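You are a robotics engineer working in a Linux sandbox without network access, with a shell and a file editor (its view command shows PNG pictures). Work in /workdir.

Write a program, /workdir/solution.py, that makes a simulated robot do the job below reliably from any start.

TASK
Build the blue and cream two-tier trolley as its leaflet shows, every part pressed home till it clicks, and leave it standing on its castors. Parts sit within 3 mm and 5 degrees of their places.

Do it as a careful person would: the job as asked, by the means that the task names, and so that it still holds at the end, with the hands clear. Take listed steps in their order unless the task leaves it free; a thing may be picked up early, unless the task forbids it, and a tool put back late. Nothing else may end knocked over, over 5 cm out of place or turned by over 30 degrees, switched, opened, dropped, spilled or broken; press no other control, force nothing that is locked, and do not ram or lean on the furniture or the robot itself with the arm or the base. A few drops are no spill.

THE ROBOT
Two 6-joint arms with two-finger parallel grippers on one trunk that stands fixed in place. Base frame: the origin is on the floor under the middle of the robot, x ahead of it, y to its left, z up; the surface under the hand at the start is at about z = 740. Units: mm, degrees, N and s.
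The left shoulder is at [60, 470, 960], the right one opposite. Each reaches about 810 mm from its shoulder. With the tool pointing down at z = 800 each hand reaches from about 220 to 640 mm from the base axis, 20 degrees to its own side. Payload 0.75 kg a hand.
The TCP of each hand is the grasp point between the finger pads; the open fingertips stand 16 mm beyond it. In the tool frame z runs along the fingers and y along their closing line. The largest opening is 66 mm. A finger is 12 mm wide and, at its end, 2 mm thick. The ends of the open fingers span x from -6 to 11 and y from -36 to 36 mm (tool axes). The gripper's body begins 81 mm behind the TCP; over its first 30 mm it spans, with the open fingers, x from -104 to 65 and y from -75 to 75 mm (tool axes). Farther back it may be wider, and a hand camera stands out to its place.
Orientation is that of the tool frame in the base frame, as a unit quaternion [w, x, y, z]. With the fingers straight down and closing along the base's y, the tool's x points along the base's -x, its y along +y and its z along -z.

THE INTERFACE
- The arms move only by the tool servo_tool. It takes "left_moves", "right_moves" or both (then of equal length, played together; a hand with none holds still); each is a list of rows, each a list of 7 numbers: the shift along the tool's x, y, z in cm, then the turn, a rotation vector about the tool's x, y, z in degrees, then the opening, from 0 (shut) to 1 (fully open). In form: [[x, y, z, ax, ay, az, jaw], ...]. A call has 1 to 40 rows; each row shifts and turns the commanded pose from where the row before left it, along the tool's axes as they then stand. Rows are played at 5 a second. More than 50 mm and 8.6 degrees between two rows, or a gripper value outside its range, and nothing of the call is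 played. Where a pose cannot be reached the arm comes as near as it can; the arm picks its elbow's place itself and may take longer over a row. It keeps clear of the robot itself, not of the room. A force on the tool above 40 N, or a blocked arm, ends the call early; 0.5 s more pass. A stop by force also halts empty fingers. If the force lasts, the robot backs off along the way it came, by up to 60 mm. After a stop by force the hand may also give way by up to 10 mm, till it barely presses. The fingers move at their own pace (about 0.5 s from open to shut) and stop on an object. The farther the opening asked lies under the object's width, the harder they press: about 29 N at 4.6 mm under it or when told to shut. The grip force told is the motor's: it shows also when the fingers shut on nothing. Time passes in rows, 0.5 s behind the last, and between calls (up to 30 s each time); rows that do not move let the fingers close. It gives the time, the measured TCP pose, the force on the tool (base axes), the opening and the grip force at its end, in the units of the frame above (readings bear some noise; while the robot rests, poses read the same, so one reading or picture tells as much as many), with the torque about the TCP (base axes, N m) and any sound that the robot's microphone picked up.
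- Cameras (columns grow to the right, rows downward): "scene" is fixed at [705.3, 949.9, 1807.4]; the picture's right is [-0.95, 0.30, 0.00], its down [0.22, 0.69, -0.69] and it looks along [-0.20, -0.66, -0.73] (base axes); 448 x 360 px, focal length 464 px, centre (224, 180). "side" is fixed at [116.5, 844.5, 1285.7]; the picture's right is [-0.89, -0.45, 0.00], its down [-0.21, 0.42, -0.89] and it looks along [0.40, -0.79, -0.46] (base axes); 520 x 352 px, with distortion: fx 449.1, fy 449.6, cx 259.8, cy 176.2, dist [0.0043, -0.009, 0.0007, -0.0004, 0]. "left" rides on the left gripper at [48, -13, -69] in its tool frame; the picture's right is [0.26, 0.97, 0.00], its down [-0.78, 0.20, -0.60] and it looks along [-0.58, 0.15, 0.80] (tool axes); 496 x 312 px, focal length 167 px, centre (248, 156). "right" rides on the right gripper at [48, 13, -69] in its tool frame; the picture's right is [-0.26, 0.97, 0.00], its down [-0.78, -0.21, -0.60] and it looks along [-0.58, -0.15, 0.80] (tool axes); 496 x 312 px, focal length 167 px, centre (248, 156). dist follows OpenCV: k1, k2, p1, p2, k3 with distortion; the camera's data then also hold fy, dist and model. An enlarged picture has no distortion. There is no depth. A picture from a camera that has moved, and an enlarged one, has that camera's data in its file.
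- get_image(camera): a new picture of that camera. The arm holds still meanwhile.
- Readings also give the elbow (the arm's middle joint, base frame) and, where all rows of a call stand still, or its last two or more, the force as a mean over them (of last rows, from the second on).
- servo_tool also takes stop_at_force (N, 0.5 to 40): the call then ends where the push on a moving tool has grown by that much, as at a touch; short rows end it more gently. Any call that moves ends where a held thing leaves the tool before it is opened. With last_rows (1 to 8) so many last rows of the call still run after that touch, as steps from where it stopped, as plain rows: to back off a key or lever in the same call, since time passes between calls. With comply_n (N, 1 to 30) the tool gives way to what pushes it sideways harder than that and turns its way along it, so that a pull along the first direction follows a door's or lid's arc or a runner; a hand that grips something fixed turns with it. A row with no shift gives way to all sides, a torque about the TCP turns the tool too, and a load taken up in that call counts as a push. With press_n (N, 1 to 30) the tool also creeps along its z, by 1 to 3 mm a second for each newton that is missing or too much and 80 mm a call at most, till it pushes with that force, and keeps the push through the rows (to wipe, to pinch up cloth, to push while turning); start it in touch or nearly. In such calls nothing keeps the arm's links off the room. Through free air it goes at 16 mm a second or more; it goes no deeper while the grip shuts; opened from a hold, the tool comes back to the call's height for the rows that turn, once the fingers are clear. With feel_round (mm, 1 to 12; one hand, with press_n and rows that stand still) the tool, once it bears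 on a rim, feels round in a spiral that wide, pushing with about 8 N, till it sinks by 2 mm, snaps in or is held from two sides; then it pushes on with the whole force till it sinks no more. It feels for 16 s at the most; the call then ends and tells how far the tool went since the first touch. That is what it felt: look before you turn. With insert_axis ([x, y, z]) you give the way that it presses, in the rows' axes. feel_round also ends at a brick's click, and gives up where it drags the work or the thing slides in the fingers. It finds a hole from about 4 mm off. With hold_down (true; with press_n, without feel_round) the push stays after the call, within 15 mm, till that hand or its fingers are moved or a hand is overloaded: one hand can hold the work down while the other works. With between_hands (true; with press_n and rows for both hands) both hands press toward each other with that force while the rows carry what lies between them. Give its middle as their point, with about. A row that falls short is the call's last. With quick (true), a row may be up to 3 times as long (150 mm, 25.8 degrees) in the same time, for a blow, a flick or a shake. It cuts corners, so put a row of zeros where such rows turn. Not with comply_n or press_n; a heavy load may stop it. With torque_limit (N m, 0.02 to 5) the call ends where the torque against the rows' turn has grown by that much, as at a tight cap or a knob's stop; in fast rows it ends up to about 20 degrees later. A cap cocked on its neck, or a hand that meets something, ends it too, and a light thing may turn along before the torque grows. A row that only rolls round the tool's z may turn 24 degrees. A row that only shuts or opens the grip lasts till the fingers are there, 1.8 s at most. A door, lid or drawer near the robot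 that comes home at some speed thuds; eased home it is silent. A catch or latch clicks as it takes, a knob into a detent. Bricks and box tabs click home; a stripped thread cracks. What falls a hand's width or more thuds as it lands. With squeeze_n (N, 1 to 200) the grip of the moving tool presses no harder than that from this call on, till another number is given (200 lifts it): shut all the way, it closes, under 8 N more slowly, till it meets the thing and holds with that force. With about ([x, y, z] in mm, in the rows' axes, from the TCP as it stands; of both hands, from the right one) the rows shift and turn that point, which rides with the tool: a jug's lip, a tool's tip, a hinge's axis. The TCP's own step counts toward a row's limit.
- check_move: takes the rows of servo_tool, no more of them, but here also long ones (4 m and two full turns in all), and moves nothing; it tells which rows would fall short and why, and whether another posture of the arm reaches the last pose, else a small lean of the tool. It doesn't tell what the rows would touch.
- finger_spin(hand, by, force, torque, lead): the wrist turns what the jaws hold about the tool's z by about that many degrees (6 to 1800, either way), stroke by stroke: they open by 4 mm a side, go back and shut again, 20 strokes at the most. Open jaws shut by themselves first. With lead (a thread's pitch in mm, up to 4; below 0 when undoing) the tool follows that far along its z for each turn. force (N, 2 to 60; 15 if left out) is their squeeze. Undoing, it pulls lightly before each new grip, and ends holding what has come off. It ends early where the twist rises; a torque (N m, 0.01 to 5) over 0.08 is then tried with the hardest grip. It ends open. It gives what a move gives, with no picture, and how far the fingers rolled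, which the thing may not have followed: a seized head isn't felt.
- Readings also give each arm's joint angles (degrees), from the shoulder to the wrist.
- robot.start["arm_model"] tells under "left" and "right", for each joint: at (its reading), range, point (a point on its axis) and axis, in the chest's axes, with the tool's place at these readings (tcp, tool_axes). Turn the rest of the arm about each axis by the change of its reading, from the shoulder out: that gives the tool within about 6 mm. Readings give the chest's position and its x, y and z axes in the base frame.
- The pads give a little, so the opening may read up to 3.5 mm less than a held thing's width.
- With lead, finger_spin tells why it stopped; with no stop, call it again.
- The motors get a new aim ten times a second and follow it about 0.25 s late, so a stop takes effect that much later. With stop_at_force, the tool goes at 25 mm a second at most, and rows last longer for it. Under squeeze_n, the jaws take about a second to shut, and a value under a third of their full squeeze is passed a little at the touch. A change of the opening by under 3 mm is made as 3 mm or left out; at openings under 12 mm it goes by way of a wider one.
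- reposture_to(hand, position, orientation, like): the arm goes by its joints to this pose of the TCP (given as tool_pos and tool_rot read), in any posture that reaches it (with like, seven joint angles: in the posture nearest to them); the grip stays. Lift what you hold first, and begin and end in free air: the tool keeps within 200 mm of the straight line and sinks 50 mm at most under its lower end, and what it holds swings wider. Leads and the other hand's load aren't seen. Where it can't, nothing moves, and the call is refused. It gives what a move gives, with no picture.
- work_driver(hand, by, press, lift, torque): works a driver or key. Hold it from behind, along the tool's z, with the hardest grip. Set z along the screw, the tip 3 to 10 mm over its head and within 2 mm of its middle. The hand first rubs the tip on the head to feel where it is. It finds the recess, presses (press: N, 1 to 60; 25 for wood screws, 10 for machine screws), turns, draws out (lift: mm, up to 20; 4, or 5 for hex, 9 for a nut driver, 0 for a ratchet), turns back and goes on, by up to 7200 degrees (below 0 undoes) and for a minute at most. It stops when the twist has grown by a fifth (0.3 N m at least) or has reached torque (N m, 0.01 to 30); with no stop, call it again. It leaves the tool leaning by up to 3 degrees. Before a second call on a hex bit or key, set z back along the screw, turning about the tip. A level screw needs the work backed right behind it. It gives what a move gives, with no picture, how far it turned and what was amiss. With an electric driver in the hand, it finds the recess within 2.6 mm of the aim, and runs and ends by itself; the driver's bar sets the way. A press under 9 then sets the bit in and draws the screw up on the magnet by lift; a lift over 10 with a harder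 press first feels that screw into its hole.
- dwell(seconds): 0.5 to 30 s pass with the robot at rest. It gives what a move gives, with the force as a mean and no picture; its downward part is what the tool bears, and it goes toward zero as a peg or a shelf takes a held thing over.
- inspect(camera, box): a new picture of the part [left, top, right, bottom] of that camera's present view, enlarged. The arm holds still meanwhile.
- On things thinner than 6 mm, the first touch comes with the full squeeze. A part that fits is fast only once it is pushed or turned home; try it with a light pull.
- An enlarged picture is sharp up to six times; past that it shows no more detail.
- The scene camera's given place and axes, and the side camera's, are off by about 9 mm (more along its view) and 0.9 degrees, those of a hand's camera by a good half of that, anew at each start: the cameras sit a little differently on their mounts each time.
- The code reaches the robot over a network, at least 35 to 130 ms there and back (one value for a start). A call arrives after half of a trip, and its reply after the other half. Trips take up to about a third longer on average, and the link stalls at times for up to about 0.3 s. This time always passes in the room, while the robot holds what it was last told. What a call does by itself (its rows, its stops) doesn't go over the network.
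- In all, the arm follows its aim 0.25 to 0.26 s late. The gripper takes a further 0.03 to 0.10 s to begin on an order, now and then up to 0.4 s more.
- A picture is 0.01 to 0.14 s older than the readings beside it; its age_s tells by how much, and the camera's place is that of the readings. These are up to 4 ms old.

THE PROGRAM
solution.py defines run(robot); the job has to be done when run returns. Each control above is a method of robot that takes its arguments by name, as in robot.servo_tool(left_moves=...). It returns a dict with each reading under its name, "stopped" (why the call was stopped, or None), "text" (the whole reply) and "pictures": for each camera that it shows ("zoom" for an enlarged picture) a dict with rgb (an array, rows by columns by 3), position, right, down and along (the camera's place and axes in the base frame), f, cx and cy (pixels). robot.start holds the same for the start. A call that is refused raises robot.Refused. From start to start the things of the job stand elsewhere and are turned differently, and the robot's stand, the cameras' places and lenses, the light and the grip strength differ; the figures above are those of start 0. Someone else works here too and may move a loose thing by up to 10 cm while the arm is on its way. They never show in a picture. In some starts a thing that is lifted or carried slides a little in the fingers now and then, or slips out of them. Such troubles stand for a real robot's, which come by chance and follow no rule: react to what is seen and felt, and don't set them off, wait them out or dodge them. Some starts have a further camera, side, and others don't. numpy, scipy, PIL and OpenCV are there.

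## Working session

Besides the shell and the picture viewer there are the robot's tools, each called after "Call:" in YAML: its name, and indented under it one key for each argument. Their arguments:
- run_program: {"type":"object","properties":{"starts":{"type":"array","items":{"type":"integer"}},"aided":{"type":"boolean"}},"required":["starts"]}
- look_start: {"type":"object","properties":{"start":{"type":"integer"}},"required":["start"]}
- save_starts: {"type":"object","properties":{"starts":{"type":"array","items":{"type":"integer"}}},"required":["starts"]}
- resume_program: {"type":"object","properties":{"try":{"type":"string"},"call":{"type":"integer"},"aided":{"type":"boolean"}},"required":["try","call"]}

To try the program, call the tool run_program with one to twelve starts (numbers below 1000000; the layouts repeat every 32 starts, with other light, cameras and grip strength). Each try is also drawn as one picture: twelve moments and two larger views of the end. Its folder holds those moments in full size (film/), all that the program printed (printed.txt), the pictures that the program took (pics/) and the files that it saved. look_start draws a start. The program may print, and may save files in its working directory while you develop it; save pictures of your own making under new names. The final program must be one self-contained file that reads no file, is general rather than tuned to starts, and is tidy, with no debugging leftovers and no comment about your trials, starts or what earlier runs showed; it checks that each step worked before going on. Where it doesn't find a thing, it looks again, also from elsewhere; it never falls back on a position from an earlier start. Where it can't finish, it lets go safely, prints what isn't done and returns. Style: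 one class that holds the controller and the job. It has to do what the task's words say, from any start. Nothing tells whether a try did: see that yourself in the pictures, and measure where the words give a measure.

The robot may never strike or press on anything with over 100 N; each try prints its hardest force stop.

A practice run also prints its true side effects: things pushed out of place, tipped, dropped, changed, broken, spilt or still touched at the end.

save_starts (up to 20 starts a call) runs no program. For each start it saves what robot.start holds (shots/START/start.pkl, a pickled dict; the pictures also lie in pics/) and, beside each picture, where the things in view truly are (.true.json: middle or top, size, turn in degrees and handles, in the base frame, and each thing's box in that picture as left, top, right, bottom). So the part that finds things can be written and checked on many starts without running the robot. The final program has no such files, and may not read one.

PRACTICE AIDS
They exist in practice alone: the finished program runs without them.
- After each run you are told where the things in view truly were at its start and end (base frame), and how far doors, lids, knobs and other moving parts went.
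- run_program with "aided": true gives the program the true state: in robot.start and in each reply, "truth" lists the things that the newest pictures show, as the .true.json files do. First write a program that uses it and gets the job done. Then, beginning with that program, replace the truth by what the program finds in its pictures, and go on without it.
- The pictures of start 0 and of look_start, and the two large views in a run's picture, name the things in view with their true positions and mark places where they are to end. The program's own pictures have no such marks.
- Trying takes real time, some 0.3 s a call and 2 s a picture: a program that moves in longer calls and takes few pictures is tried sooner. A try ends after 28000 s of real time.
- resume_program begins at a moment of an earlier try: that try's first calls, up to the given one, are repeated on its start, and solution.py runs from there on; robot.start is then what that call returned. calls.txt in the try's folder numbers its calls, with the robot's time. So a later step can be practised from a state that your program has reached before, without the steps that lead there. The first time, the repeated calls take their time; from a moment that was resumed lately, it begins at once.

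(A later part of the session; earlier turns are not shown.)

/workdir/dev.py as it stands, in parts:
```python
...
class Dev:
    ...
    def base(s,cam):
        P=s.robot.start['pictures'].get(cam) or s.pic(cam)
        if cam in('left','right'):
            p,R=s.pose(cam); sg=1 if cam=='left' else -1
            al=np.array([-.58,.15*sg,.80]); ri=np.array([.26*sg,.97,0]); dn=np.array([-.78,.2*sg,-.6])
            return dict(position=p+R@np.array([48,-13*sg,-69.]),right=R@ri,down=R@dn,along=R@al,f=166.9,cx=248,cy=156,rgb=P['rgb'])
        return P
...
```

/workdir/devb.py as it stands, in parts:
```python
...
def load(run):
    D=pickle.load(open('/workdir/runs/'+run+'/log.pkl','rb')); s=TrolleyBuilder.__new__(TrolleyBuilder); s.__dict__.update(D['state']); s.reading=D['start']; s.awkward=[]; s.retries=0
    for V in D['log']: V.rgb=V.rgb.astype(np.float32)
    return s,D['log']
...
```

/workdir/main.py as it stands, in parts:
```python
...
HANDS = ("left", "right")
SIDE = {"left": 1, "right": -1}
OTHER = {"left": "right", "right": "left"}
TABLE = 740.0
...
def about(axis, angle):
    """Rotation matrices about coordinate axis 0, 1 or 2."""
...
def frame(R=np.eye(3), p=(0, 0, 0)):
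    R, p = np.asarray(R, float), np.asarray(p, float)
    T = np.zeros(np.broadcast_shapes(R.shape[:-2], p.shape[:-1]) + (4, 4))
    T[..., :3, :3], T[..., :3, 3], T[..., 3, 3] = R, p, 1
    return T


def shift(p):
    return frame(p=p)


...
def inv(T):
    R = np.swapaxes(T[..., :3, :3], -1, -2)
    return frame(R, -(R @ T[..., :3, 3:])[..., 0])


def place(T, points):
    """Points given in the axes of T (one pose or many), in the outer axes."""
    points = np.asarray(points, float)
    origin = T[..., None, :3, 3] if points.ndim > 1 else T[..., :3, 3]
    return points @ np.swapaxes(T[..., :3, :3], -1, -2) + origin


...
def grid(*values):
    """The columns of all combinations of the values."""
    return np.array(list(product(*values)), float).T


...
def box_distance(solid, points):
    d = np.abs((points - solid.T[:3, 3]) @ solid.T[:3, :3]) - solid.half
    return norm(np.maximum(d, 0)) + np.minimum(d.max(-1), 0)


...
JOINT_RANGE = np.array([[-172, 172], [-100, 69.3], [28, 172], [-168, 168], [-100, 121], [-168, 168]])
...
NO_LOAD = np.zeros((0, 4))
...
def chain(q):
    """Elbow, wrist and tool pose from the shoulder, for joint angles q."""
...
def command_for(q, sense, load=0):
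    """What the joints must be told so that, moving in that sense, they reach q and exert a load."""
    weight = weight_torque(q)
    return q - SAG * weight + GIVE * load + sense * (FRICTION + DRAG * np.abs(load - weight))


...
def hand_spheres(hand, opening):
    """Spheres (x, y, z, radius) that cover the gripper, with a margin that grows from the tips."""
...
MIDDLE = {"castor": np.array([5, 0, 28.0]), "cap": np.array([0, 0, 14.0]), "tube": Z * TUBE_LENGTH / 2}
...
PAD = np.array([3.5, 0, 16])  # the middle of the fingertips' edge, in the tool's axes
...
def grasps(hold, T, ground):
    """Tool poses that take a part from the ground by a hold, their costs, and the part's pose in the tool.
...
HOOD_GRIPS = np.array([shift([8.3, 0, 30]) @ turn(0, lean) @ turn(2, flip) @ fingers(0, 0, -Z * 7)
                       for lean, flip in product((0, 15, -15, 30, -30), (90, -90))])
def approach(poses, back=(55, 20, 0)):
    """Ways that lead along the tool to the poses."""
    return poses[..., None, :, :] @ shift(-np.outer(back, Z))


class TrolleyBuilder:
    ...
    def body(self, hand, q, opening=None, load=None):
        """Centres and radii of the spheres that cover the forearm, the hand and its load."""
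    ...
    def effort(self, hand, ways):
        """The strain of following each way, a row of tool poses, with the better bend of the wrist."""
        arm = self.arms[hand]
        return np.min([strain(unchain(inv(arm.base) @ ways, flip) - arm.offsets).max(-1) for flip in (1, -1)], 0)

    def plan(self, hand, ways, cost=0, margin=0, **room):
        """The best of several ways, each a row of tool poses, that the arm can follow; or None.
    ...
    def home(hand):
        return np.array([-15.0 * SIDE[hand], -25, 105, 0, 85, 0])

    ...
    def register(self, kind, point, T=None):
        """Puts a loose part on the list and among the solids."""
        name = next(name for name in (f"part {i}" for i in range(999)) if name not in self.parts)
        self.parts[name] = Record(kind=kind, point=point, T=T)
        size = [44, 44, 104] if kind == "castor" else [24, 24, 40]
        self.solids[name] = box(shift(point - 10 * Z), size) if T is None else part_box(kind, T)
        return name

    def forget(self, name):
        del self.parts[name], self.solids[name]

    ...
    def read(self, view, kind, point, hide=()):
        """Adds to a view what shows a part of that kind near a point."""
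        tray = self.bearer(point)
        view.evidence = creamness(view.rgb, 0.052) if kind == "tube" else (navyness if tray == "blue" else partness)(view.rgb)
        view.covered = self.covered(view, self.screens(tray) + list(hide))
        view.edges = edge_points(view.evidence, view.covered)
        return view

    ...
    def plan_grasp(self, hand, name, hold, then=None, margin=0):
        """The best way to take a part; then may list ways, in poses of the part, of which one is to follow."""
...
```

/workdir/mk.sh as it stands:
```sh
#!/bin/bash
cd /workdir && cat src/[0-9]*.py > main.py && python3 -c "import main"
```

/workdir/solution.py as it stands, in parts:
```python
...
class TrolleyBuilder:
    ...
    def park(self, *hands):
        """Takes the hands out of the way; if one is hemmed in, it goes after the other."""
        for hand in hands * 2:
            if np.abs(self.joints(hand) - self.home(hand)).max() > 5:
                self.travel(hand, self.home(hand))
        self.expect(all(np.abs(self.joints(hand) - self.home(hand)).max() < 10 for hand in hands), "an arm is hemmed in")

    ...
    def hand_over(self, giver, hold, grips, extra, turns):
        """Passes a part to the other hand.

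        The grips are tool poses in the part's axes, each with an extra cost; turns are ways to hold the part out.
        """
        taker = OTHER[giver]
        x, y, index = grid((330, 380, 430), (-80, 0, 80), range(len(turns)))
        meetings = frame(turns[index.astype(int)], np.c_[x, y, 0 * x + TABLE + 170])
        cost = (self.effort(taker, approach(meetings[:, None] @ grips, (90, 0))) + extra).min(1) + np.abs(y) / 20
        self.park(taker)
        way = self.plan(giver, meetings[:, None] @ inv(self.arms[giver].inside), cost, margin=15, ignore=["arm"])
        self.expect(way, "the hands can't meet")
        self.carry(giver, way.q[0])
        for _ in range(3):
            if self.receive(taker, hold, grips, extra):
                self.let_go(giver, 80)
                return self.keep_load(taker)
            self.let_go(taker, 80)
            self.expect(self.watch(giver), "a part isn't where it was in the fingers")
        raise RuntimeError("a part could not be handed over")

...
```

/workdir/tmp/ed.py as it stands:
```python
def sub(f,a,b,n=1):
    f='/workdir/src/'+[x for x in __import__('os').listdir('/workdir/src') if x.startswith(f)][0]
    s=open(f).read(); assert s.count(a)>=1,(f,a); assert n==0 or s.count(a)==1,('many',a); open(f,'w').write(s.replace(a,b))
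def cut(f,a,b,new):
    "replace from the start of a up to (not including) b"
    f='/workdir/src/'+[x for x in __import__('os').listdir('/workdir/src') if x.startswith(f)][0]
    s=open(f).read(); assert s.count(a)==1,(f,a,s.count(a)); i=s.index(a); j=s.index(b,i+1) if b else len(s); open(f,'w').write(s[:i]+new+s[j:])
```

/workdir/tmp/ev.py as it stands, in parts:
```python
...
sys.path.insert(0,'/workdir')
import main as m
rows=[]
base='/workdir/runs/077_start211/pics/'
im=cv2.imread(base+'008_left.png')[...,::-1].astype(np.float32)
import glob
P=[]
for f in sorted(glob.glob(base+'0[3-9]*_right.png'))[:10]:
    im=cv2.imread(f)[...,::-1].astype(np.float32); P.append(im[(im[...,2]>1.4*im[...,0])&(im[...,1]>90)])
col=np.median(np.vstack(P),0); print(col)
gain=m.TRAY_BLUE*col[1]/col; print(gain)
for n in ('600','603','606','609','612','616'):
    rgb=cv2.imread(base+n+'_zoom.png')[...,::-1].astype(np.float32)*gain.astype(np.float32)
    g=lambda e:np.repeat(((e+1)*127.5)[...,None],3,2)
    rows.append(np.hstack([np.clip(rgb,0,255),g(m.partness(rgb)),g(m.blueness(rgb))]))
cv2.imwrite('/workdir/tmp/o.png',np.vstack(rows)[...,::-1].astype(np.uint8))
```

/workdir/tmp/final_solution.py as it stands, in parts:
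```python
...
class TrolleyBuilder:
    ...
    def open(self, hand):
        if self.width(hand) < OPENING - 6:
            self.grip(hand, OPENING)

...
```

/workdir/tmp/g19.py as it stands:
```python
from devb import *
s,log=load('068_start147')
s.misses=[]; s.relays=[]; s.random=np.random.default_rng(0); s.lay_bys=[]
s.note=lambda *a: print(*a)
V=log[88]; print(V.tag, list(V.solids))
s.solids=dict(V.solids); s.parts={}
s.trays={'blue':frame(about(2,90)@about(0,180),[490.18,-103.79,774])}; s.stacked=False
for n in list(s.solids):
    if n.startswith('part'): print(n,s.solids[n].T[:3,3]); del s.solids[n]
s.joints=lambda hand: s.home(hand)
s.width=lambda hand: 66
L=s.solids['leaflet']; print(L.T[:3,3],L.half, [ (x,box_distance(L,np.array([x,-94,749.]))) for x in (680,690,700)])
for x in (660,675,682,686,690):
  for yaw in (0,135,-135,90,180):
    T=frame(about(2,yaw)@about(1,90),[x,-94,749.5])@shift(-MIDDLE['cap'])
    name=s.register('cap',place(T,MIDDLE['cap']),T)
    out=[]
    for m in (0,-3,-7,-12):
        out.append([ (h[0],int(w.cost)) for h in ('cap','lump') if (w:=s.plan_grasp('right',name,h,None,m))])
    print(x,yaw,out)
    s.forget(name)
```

```bash
cd /workdir && ./py - <<'E'
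from devb import *
import re
for run in ('069_start157','074_start184','067_start139','068_start147','075_start196','066_start134'):
    try: D=pickle.load(open('/workdir/runs/'+run+'/log.pkl','rb'))
    except Exception as e: print(run,e); continue
    print(run,{h:a.offsets for h,a in D['state']['arms'].items()})
    for n,who,h,q0,c0,cmds,q1,sense in D['plays']:
        if q1[1]>67.5 or cmds[-1][1]>67.5:
            a=D['state']['arms'][h]; T=a.base@chain(q1+a.offsets)[2]
            sp=hand_spheres(h,27); c=place(T,sp[:,:3]); low=c[:,2]-sp[:,3]-TABLE
            print(n,who[:22],h[0],'q',q1[:3],'cmd',cmds[-1][:3],'dev',(cmds[-1]-command_for(q1,sense))[:5],'tip z',round(place(T,PAD)[2]-TABLE,1),'low',low.min().round(1),low.argmin())
E
```

```text
069_start157 {'left': array([-0.95,  0.05, -0.13,  3.02, -0.9 ,  1.74]), 'right': array([ 0.06, -0.22,  0.48, -0.41, -1.36, -0.84])}
418 glide/settle r q [31.53 68.83 46.21] cmd [32.04 68.6  45.32] dev [ 0.29  0.41  0.18  0.25 -0.04] tip z 13.3 low -1.4 67
419 settle/close_in r q [31.58 68.91 46.13] cmd [32.35 68.97 45.32] dev [ 0.55  0.7   0.26 -0.51  0.15] tip z 14.2 low -1.7 67
420 settle/close_in r q [31.59 68.93 46.04] cmd [32.55 69.32 45.33] dev [ 0.73  1.03  0.35 -0.64  0.21] tip z 13.8 low -1.5 67
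421 settle/close_in r q [31.65 69.02 45.84] cmd [32.72 69.68 45.33] dev [ 0.85  1.3   0.56 -0.3   0.26] tip z 13.3 low -1.4 67
527 glide/settle r q [32.64 68.54 46.74] cmd [32.87 68.04 45.34] dev [ 0.01  0.14 -0.33 -0.76  0.57] tip z 7.5 low 1.6 2
528 settle/close_in r q [32.66 68.91 45.91] cmd [32.93 68.11 45.12] dev [ 0.06 -0.16  0.27 -0.25  0.1 ] tip z 6.8 low 1.1 2
074_start184 {'left': array([ 0.03,  0.03, -0.07, -2.42, -1.73, -0.91]), 'right': array([-0.31,  0.13,  0.03, -0.96,  1.47,  0.13])}
389 glide/settle r q [18.31 69.4  37.09] cmd [18.52 68.34 37.06] dev [-0.01 -0.42  1.04  0.47 -0.65] tip z 6.4 low 1.7 2
390 settle/close_in r q [18.33 69.65 36.69] cmd [18.54 68.36 37.06] dev [-0.02 -0.64  1.44  0.41 -0.8 ] tip z 6.1 low 1.5 2
067_start139 {'left': array([-0.34, -0.11,  0.22,  0.49, -0.2 ,  0.98]), 'right': array([-0.83,  0.26,  0.04,  2.2 ,  0.86, -1.14])}
336 glide/settle r q [61.86 69.08 31.57] cmd [62.15 67.75 31.94] dev [ 0.07 -0.69  1.43 -0.28 -0.86] tip z 2.9 low 0.7 3
068_start147 {'left': array([-0.44, -0.2 ,  0.32,  2.28,  0.67,  2.4 ]), 'right': array([-0.68, -0.03,  0.04,  2.88, -0.04,  1.76])}
441 glide/settle r q [34.63 67.59 41.41] cmd [34.42 67.41 39.15] dev [ 0.01  0.47 -1.17 -0.25  1.05] tip z 6.6 low 1.9 5
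075_start196 {'left': array([ 0.13, -0.14,  0.29,  1.47,  1.7 , -1.86]), 'right': array([ 0.68, -0.26,  0.25, -0.24, -1.28,  1.72])}
409 settle/close_in l q [-12.28  67.67  37.92] cmd [-12.57  67.4   36.09] dev [-0.08  0.37 -0.78  0.17  0.62] tip z 4.9 low 1.0 0
432 glide/settle l q [-28.32  68.84  36.27] cmd [-27.94  68.2   35.3 ] dev [ 0.16  0.02  0.13 -0.31  0.16] tip z 16.9 low 10.2 3
433 settle/close_in l q [-28.32  68.88  36.55] cmd [-27.9   68.35  35.3 ] dev [ 0.2   0.13 -0.15 -0.74  0.55] tip z 14.8 low 8.1 3
434 settle/close_in l q [-28.3   69.04  36.3 ] cmd [-27.86  68.37  35.25] dev [ 0.21 -0.01  0.06 -0.46  0.19] tip z 13.4 low 6.7 3
435 settle/close_in l q [-28.14  69.13  35.57] cmd [-27.83  68.37  35.1 ] dev [ 0.09 -0.1   0.64 -0.19 -0.4 ] tip z 16.3 low 9.6 3
436 settle/close_in l q [-28.13  69.16  35.52] cmd [-27.83  68.52  35.1 ] dev [ 0.08  0.02  0.69 -0.15 -0.18] tip z 16.8 low 10.0 3
437 settle/close_in l q [-28.12  69.27  35.93] cmd [-27.83  68.65  35.1 ] dev [0.07 0.04 0.27 0.04 0.38] tip z 13.0 low 6.2 3
066_start134 {'left': array([-0.78, -0.26, -0.45,  1.25, -0.34,  0.6 ]), 'right': array([ 0.57, -0.1 , -0.09, -2.9 ,  1.31,  0.13])}
372 glide/settle l q [-26.47  69.32  44.35] cmd [-26.8   68.46  43.83] dev [-0.12 -0.22  0.54 -0.37  0.25] tip z 11.0 low 4.2 5
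373 settle/close_in l q [-26.51  69.28  44.42] cmd [-26.89  68.55  43.83] dev [-0.16 -0.09  0.47 -0.01  0.09] tip z 11.6 low 4.9 5
374 settle/close_in l q [-26.66  69.34  44.39] cmd [-26.94  68.66  43.83] dev [-0.06 -0.04  0.5   0.28 -0.19] tip z 11.1 low 4.3 5
375 settle/close_in l q [-26.67  69.32  44.44] cmd [-26.94  68.66  43.77] dev [-0.05 -0.02  0.39  0.45 -0.29] tip z 9.5 low 2.7 5
```

```bash
cd /workdir && python3 - <<'E'
s=open('/workdir/tmp/g19.py').read()
s=s[:s.index('for x in (660')]+'''
import main
for lim in (69.3,69.9):
 main.JOINT_RANGE[1,1]=lim
 for x in (676,680,684,688,692):
  res=[]
  for yaw in (135,-135,90,180):
    T=frame(about(2,yaw)@about(1,90),[x,-80,749.5])@shift(-MIDDLE['cap'])
    name=s.register('cap',place(T,MIDDLE['cap']),T)
    for m in (0,-3,-5,-7,-9,-11,-13,-15):
        w=s.plan_grasp('right',name,'lump',None,m)
        if w:
            c,r=s.body('right',w.q[-1:],33,NO_LOAD)
            d=[round(float((box_distance(s.solids[n],c[0])-r).min()),1) for n in ('leaflet','blue')]
            res.append((m,d,round(float((c[0,:,2]-r-TABLE).min()),1),int(np.degrees(np.arccos(-w.poses[-1][2,2]))))); break
    s.forget(name)
  print(lim,x,res)
'''
open('/workdir/tmp/g19b.py','w').write(s)
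E
./py tmp/g19b.py | tail -10; ./py - <<'E'
import json,glob
f='/workdir/shots/0/pics/000_scene.true.json'
d=json.load(open(f)); 
for t in (d['things'] if 'things' in d else list(d.values())[0]):
    if 'leaf' in str(t): print(t)
print(d.keys())
E
```

```text
69.3 676 [(-13, [13.4, -11.6], 1.5, 45), (-13, [13.4, -11.6], 1.5, 45), (-11, [12.2, -9.7], 1.5, 45), (-11, [12.2, -9.7], 1.5, 45)]
69.3 680 [(-11, [9.7, -9.6], 1.5, 45), (-11, [9.7, -9.6], 1.5, 45), (-13, [10.9, -11.4], 1.5, 45), (-13, [10.9, -11.4], 1.5, 45)]
69.3 684 []
69.3 688 []
69.3 692 []
69.9 676 [(-9, [10.7, -7.8], 1.5, 45), (-9, [10.7, -7.8], 1.5, 45), (-9, [9.8, -3.1], 1.5, 50), (-9, [9.8, -3.1], 1.5, 50)]
69.9 680 [(-11, [9.7, -9.6], 1.5, 45), (-11, [9.7, -9.6], 1.5, 45), (-9, [8.5, -9.0], 1.5, 45), (-9, [8.5, -9.0], 1.5, 45)]
69.9 684 [(-13, [3.3, -7.5], -0.9, 55), (-13, [3.3, -7.5], -0.9, 55)]
69.9 688 []
69.9 692 []
dict_keys(['time_s', 'things'])
```

```bash
cd /workdir && ./py - <<'E'
from devb import *
import glob,re,collections
C=collections.Counter(); M=collections.defaultdict(list); TR=collections.Counter(); n=0
for f in sorted(glob.glob('/workdir/runs/0[6-7]*/notes.txt')):
    L=open(f).read().split('\n'); n+=1
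    for i,l in enumerate(L):
        m=re.search(r'took (.*) \[(.*)\]',l)
        if m:
            C[m.group(1)]+=1
            if 'missed' in L[i+1]: M[m.group(1)].append((f.split('/')[-2],m.group(2),L[i-1].split('] ',1)[1][:90]))
        m=re.search(r'TROUBLE (.*)',l)
        if m: TR[m.group(1)[:70]]+=1
print(n,C)
for k,v in M.items():
    for x in v: print(k,x)
for k,v in TR.most_common(): print(v,k)
E
```

```text
89 Counter({'cap': 610, 'stem': 477, 'tube': 337, 'wall': 295, 'wheel': 204, 'fitted castor': 104, 'lump': 46, 'disc': 21})
stem ('060_start75', '0.0', 'last look castor 0.58 0.69 8.35 [ 16.26  47.24  81.68 -37.    59.72 -61.38]')
stem ('060_start75', '0.0', 'last look castor 0.33 0.38 10.89 [ 15.61  46.35  82.7  -37.49  58.88 117.48]')
stem ('060_start75', '0.0', 'last look castor 0.64 0.78 13.36 [ 14.24  45.82  82.58 -32.24  56.82 -66.67]')
stem ('060_start75', '0.0', 'last look castor 0.58 0.68 13.31 [ 16.11  47.32  81.53 -37.17  59.47 -61.97]')
stem ('060_start75', '4.3', 'last look castor 0.34 0.48 16.22 [ 11.51  44.57  82.9  -26.74  55.07 107.63]')
stem ('060_start75', '0.0', 'last look castor 0.59 0.6 15.2 [ 16.1   47.23  81.71 -37.26  59.29 -62.06]')
stem ('060_start75', '0.0', 'last look castor 0.56 0.67 10.25 [ 16.14  46.7   82.84 -37.81  58.2  -62.66]')
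tube ('060_start82', '0.0', 'last look tube 0.68 0.06 142.62 [ 10.53  15.29 143.97   6.23  35.59 -80.69]')
tube ('060_start82', '0.0', 'last look tube 0.66 0.0 144.03 [ 10.68  15.24 144.09   6.17  35.53 -80.87]')
tube ('060_start82', '0.0', 'last look tube 0.7 0.1 150.98 [ -4.93  14.92 144.87  -0.67  35.22 -90.31]')
tube ('060_start82', '0.0', 'last look tube 0.65 0.08 144.99 [ 12.42  15.37 143.79   6.97  35.64 -79.75]')
disc ('066_start131', '0.0', "TEXT ['heard: thud']")
cap ('067_start140', '0.0', 'last look cap 0.78 0.98 6.72 [ 31.15  34.63 100.82  -1.67  43.19  25.19]')
cap ('072_start167', '0.0', 'last look cap 0.83 0.98 11.54 [ 52.    54.78  65.75 -33.1   45.13  77.71]')
lump ('075_start191', '0.0', 'last look cap 0.79 0.62 91.81 [ 62.11  54.57  62.9  -23.05  58.65  85.01]')
20 dropped for practice
20 no further castor is to be found
13 there is no free place on the table
10 no further cap is to be found
9 the tube has moved
9 no further cap is to be found Traceback (most recent call last):
8 the castor has moved
8 the fingers met something
7 the fingers missed the stem
7 a tube can't be reached
7 a place to press can't be reached
6 no further tube is to be found
6 the load slipped out of the right hand
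6 the trolley is not to be seen standing
6 for practice Traceback (most recent call last):
5 the load slipped out of the left hand
5 the cap has moved
4 a part isn't where it was in the fingers
4 the fingers missed the tube
4 a part could not be handed over
4 'NoneType' object has no attribute 'hand' Traceback (most recent call 
3 a cap didn't click
3 the tube isn't where it was in the fingers
2 a castor's socket can't be reached
2 the right hand lost its load or met something
2 the blue tray is not to be seen
2 the castor slipped or met something
2 the fingers missed the cap
2 a cap's socket can't be reached
2 the castor isn't where it was in the fingers
2 the tube slipped or met something
2 not enough values to unpack (expected 2, got 0) Traceback (most recent
2 the hands can't meet
2 the trolley has rolled away
1 the left hand lost its load or met something
1 a tube's socket can't be reached
1 a castor didn't click
1 the fingers missed the disc
1 the tubes' tops can't be reached
1 the fingers missed the lump
```

```bash
cd /workdir && ./py - <<'E'
from devb import *
import glob,re,collections
rows=[]
for f in sorted(glob.glob('/workdir/runs/07[0-5]*/notes.txt')):
    L=open(f).read().split('\n'); front=None; c=collections.Counter(); stage='castor'
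    for l in L:
        m=re.search(r'\] table (\S+)',l)
        if m: front=float(m.group(1))
        if 'MARK turning' in l: stage='tube'
        m=re.search(r'\] meet \[(.*?)\] \[.*?\] (\S+)',l)
        if m: p=np.array(m.group(1).split(),float); rows.append((stage,front,p[0],p[1],float(m.group(2))))
for st in ('castor','tube'):
    r=np.array([x[1:] for x in rows if x[0]==st]); print(st,len(r),'front',np.percentile(r[:,0],[0,25,50,75,100]),collections.Counter(r[:,1]),collections.Counter(r[:,2]),'cost',np.percentile(r[:,3],[0,25,50,75,100]))
E
cat > tmp/meet.py <<'E'
from devb import *
s,log=load('075_start192')
s.random=np.random.default_rng(0); s.joints=lambda hand: s.home(hand); s.width=lambda hand: 12
V=[v for v in log if v.tag=='take'][0]; s.solids=dict(V.solids)
for giver in HANDS:
  taker=OTHER[giver]
  for pitch in (-45,-30,-15):
    T=frame(about(1,59),[400,0,746]); poses,cost,inside=grasps('stem',T,TABLE); ok=np.isfinite(cost)
    for k in np.flatnonzero(ok)[np.argsort(cost[ok])[:2]]:
        out=[]
        for X0 in (330,380,430,480,530):
            yaw, tilt = grid(-SIDE[giver] * np.arange(30, 151, 15), (45, 59)); turns=about(2, yaw) @ about(1, tilt)
            x, y, index = grid((X0,), (-80, 0, 80), range(len(turns)))
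            meetings = frame(turns[index.astype(int)], np.c_[x, y, 0 * x + TABLE + 170])
            c = (s.effort(taker, approach(meetings[:, None] @ HOOD_GRIPS, (90, 0))) + 60 * (1 + HOOD_GRIPS[:, 2, 2])).min(1) + np.abs(y) / 20
            way = s.plan(giver, meetings[:, None] @ inv(inside[k]), c, margin=15, ignore=["arm"])
            out.append(way and (int(way.cost),int(y[way.index]),way.q[0][1:3].astype(int).tolist()))
        print(giver,k,out)
    break
E
./py tmp/meet.py
```

```text
castor 105 front [200. 252. 258. 302. 360.] Counter({np.float64(430.0): 39, np.float64(380.0): 35, np.float64(330.0): 31}) Counter({np.float64(0.0): 103, np.float64(80.0): 2}) cost [ 8.98 12.15 14.09 19.48 37.86]
tube 52 front [200. 252. 258. 298. 360.] Counter({np.float64(380.0): 20, np.float64(330.0): 17, np.float64(430.0): 15}) Counter({np.float64(0.0): 52}) cost [11.96 14.53 16.09 17.41 19.31]
left 54 [(9, 0, [22, 90]), (9, 0, [27, 82]), (12, 0, [35, 69]), (13, 0, [41, 62]), (17, 0, [45, 56])]
left 63 [(13, 0, [22, 91]), (14, 0, [27, 82]), (14, 0, [34, 71]), (14, 0, [41, 64]), (18, 0, [44, 58])]
right 54 [(10, 0, [22, 90]), (9, 0, [27, 82]), (11, 0, [35, 69]), (13, 0, [41, 62]), (17, 0, [45, 56])]
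right 63 [(14, 0, [22, 91]), (14, 0, [27, 82]), (14, 0, [34, 71]), (14, 0, [41, 64]), (18, 0, [44, 58])]
```

```bash
cd /workdir && ./py - <<'E'
from ed import *
sub('70','''        """Passes a part to the other hand.

        The grips''','''        """Passes a part to the other hand, well in over the table.

        The grips''')
sub('70','''x, y, index = grid((330, 380, 430), (-80, 0, 80), range(len(turns)))''','''x, y, index = grid(max(self.front, 250) + np.array([80, 130, 180]), (-80, 0, 80), range(len(turns)))''')
sub('70','''.min(1) + np.abs(y) / 20
        self.park(taker)''','''.min(1)
        cost += np.abs(y) / 20 + (x.max() - x) / 15
        self.park(taker)''')
E
./mk.sh && cat tmp/wrapper.py && cp tmp/wrapper.py solution.py
```

```text
import sys; sys.path.insert(0,'/workdir')
from devb import *
def run(robot): go(robot,Dev.build,Dev)
```

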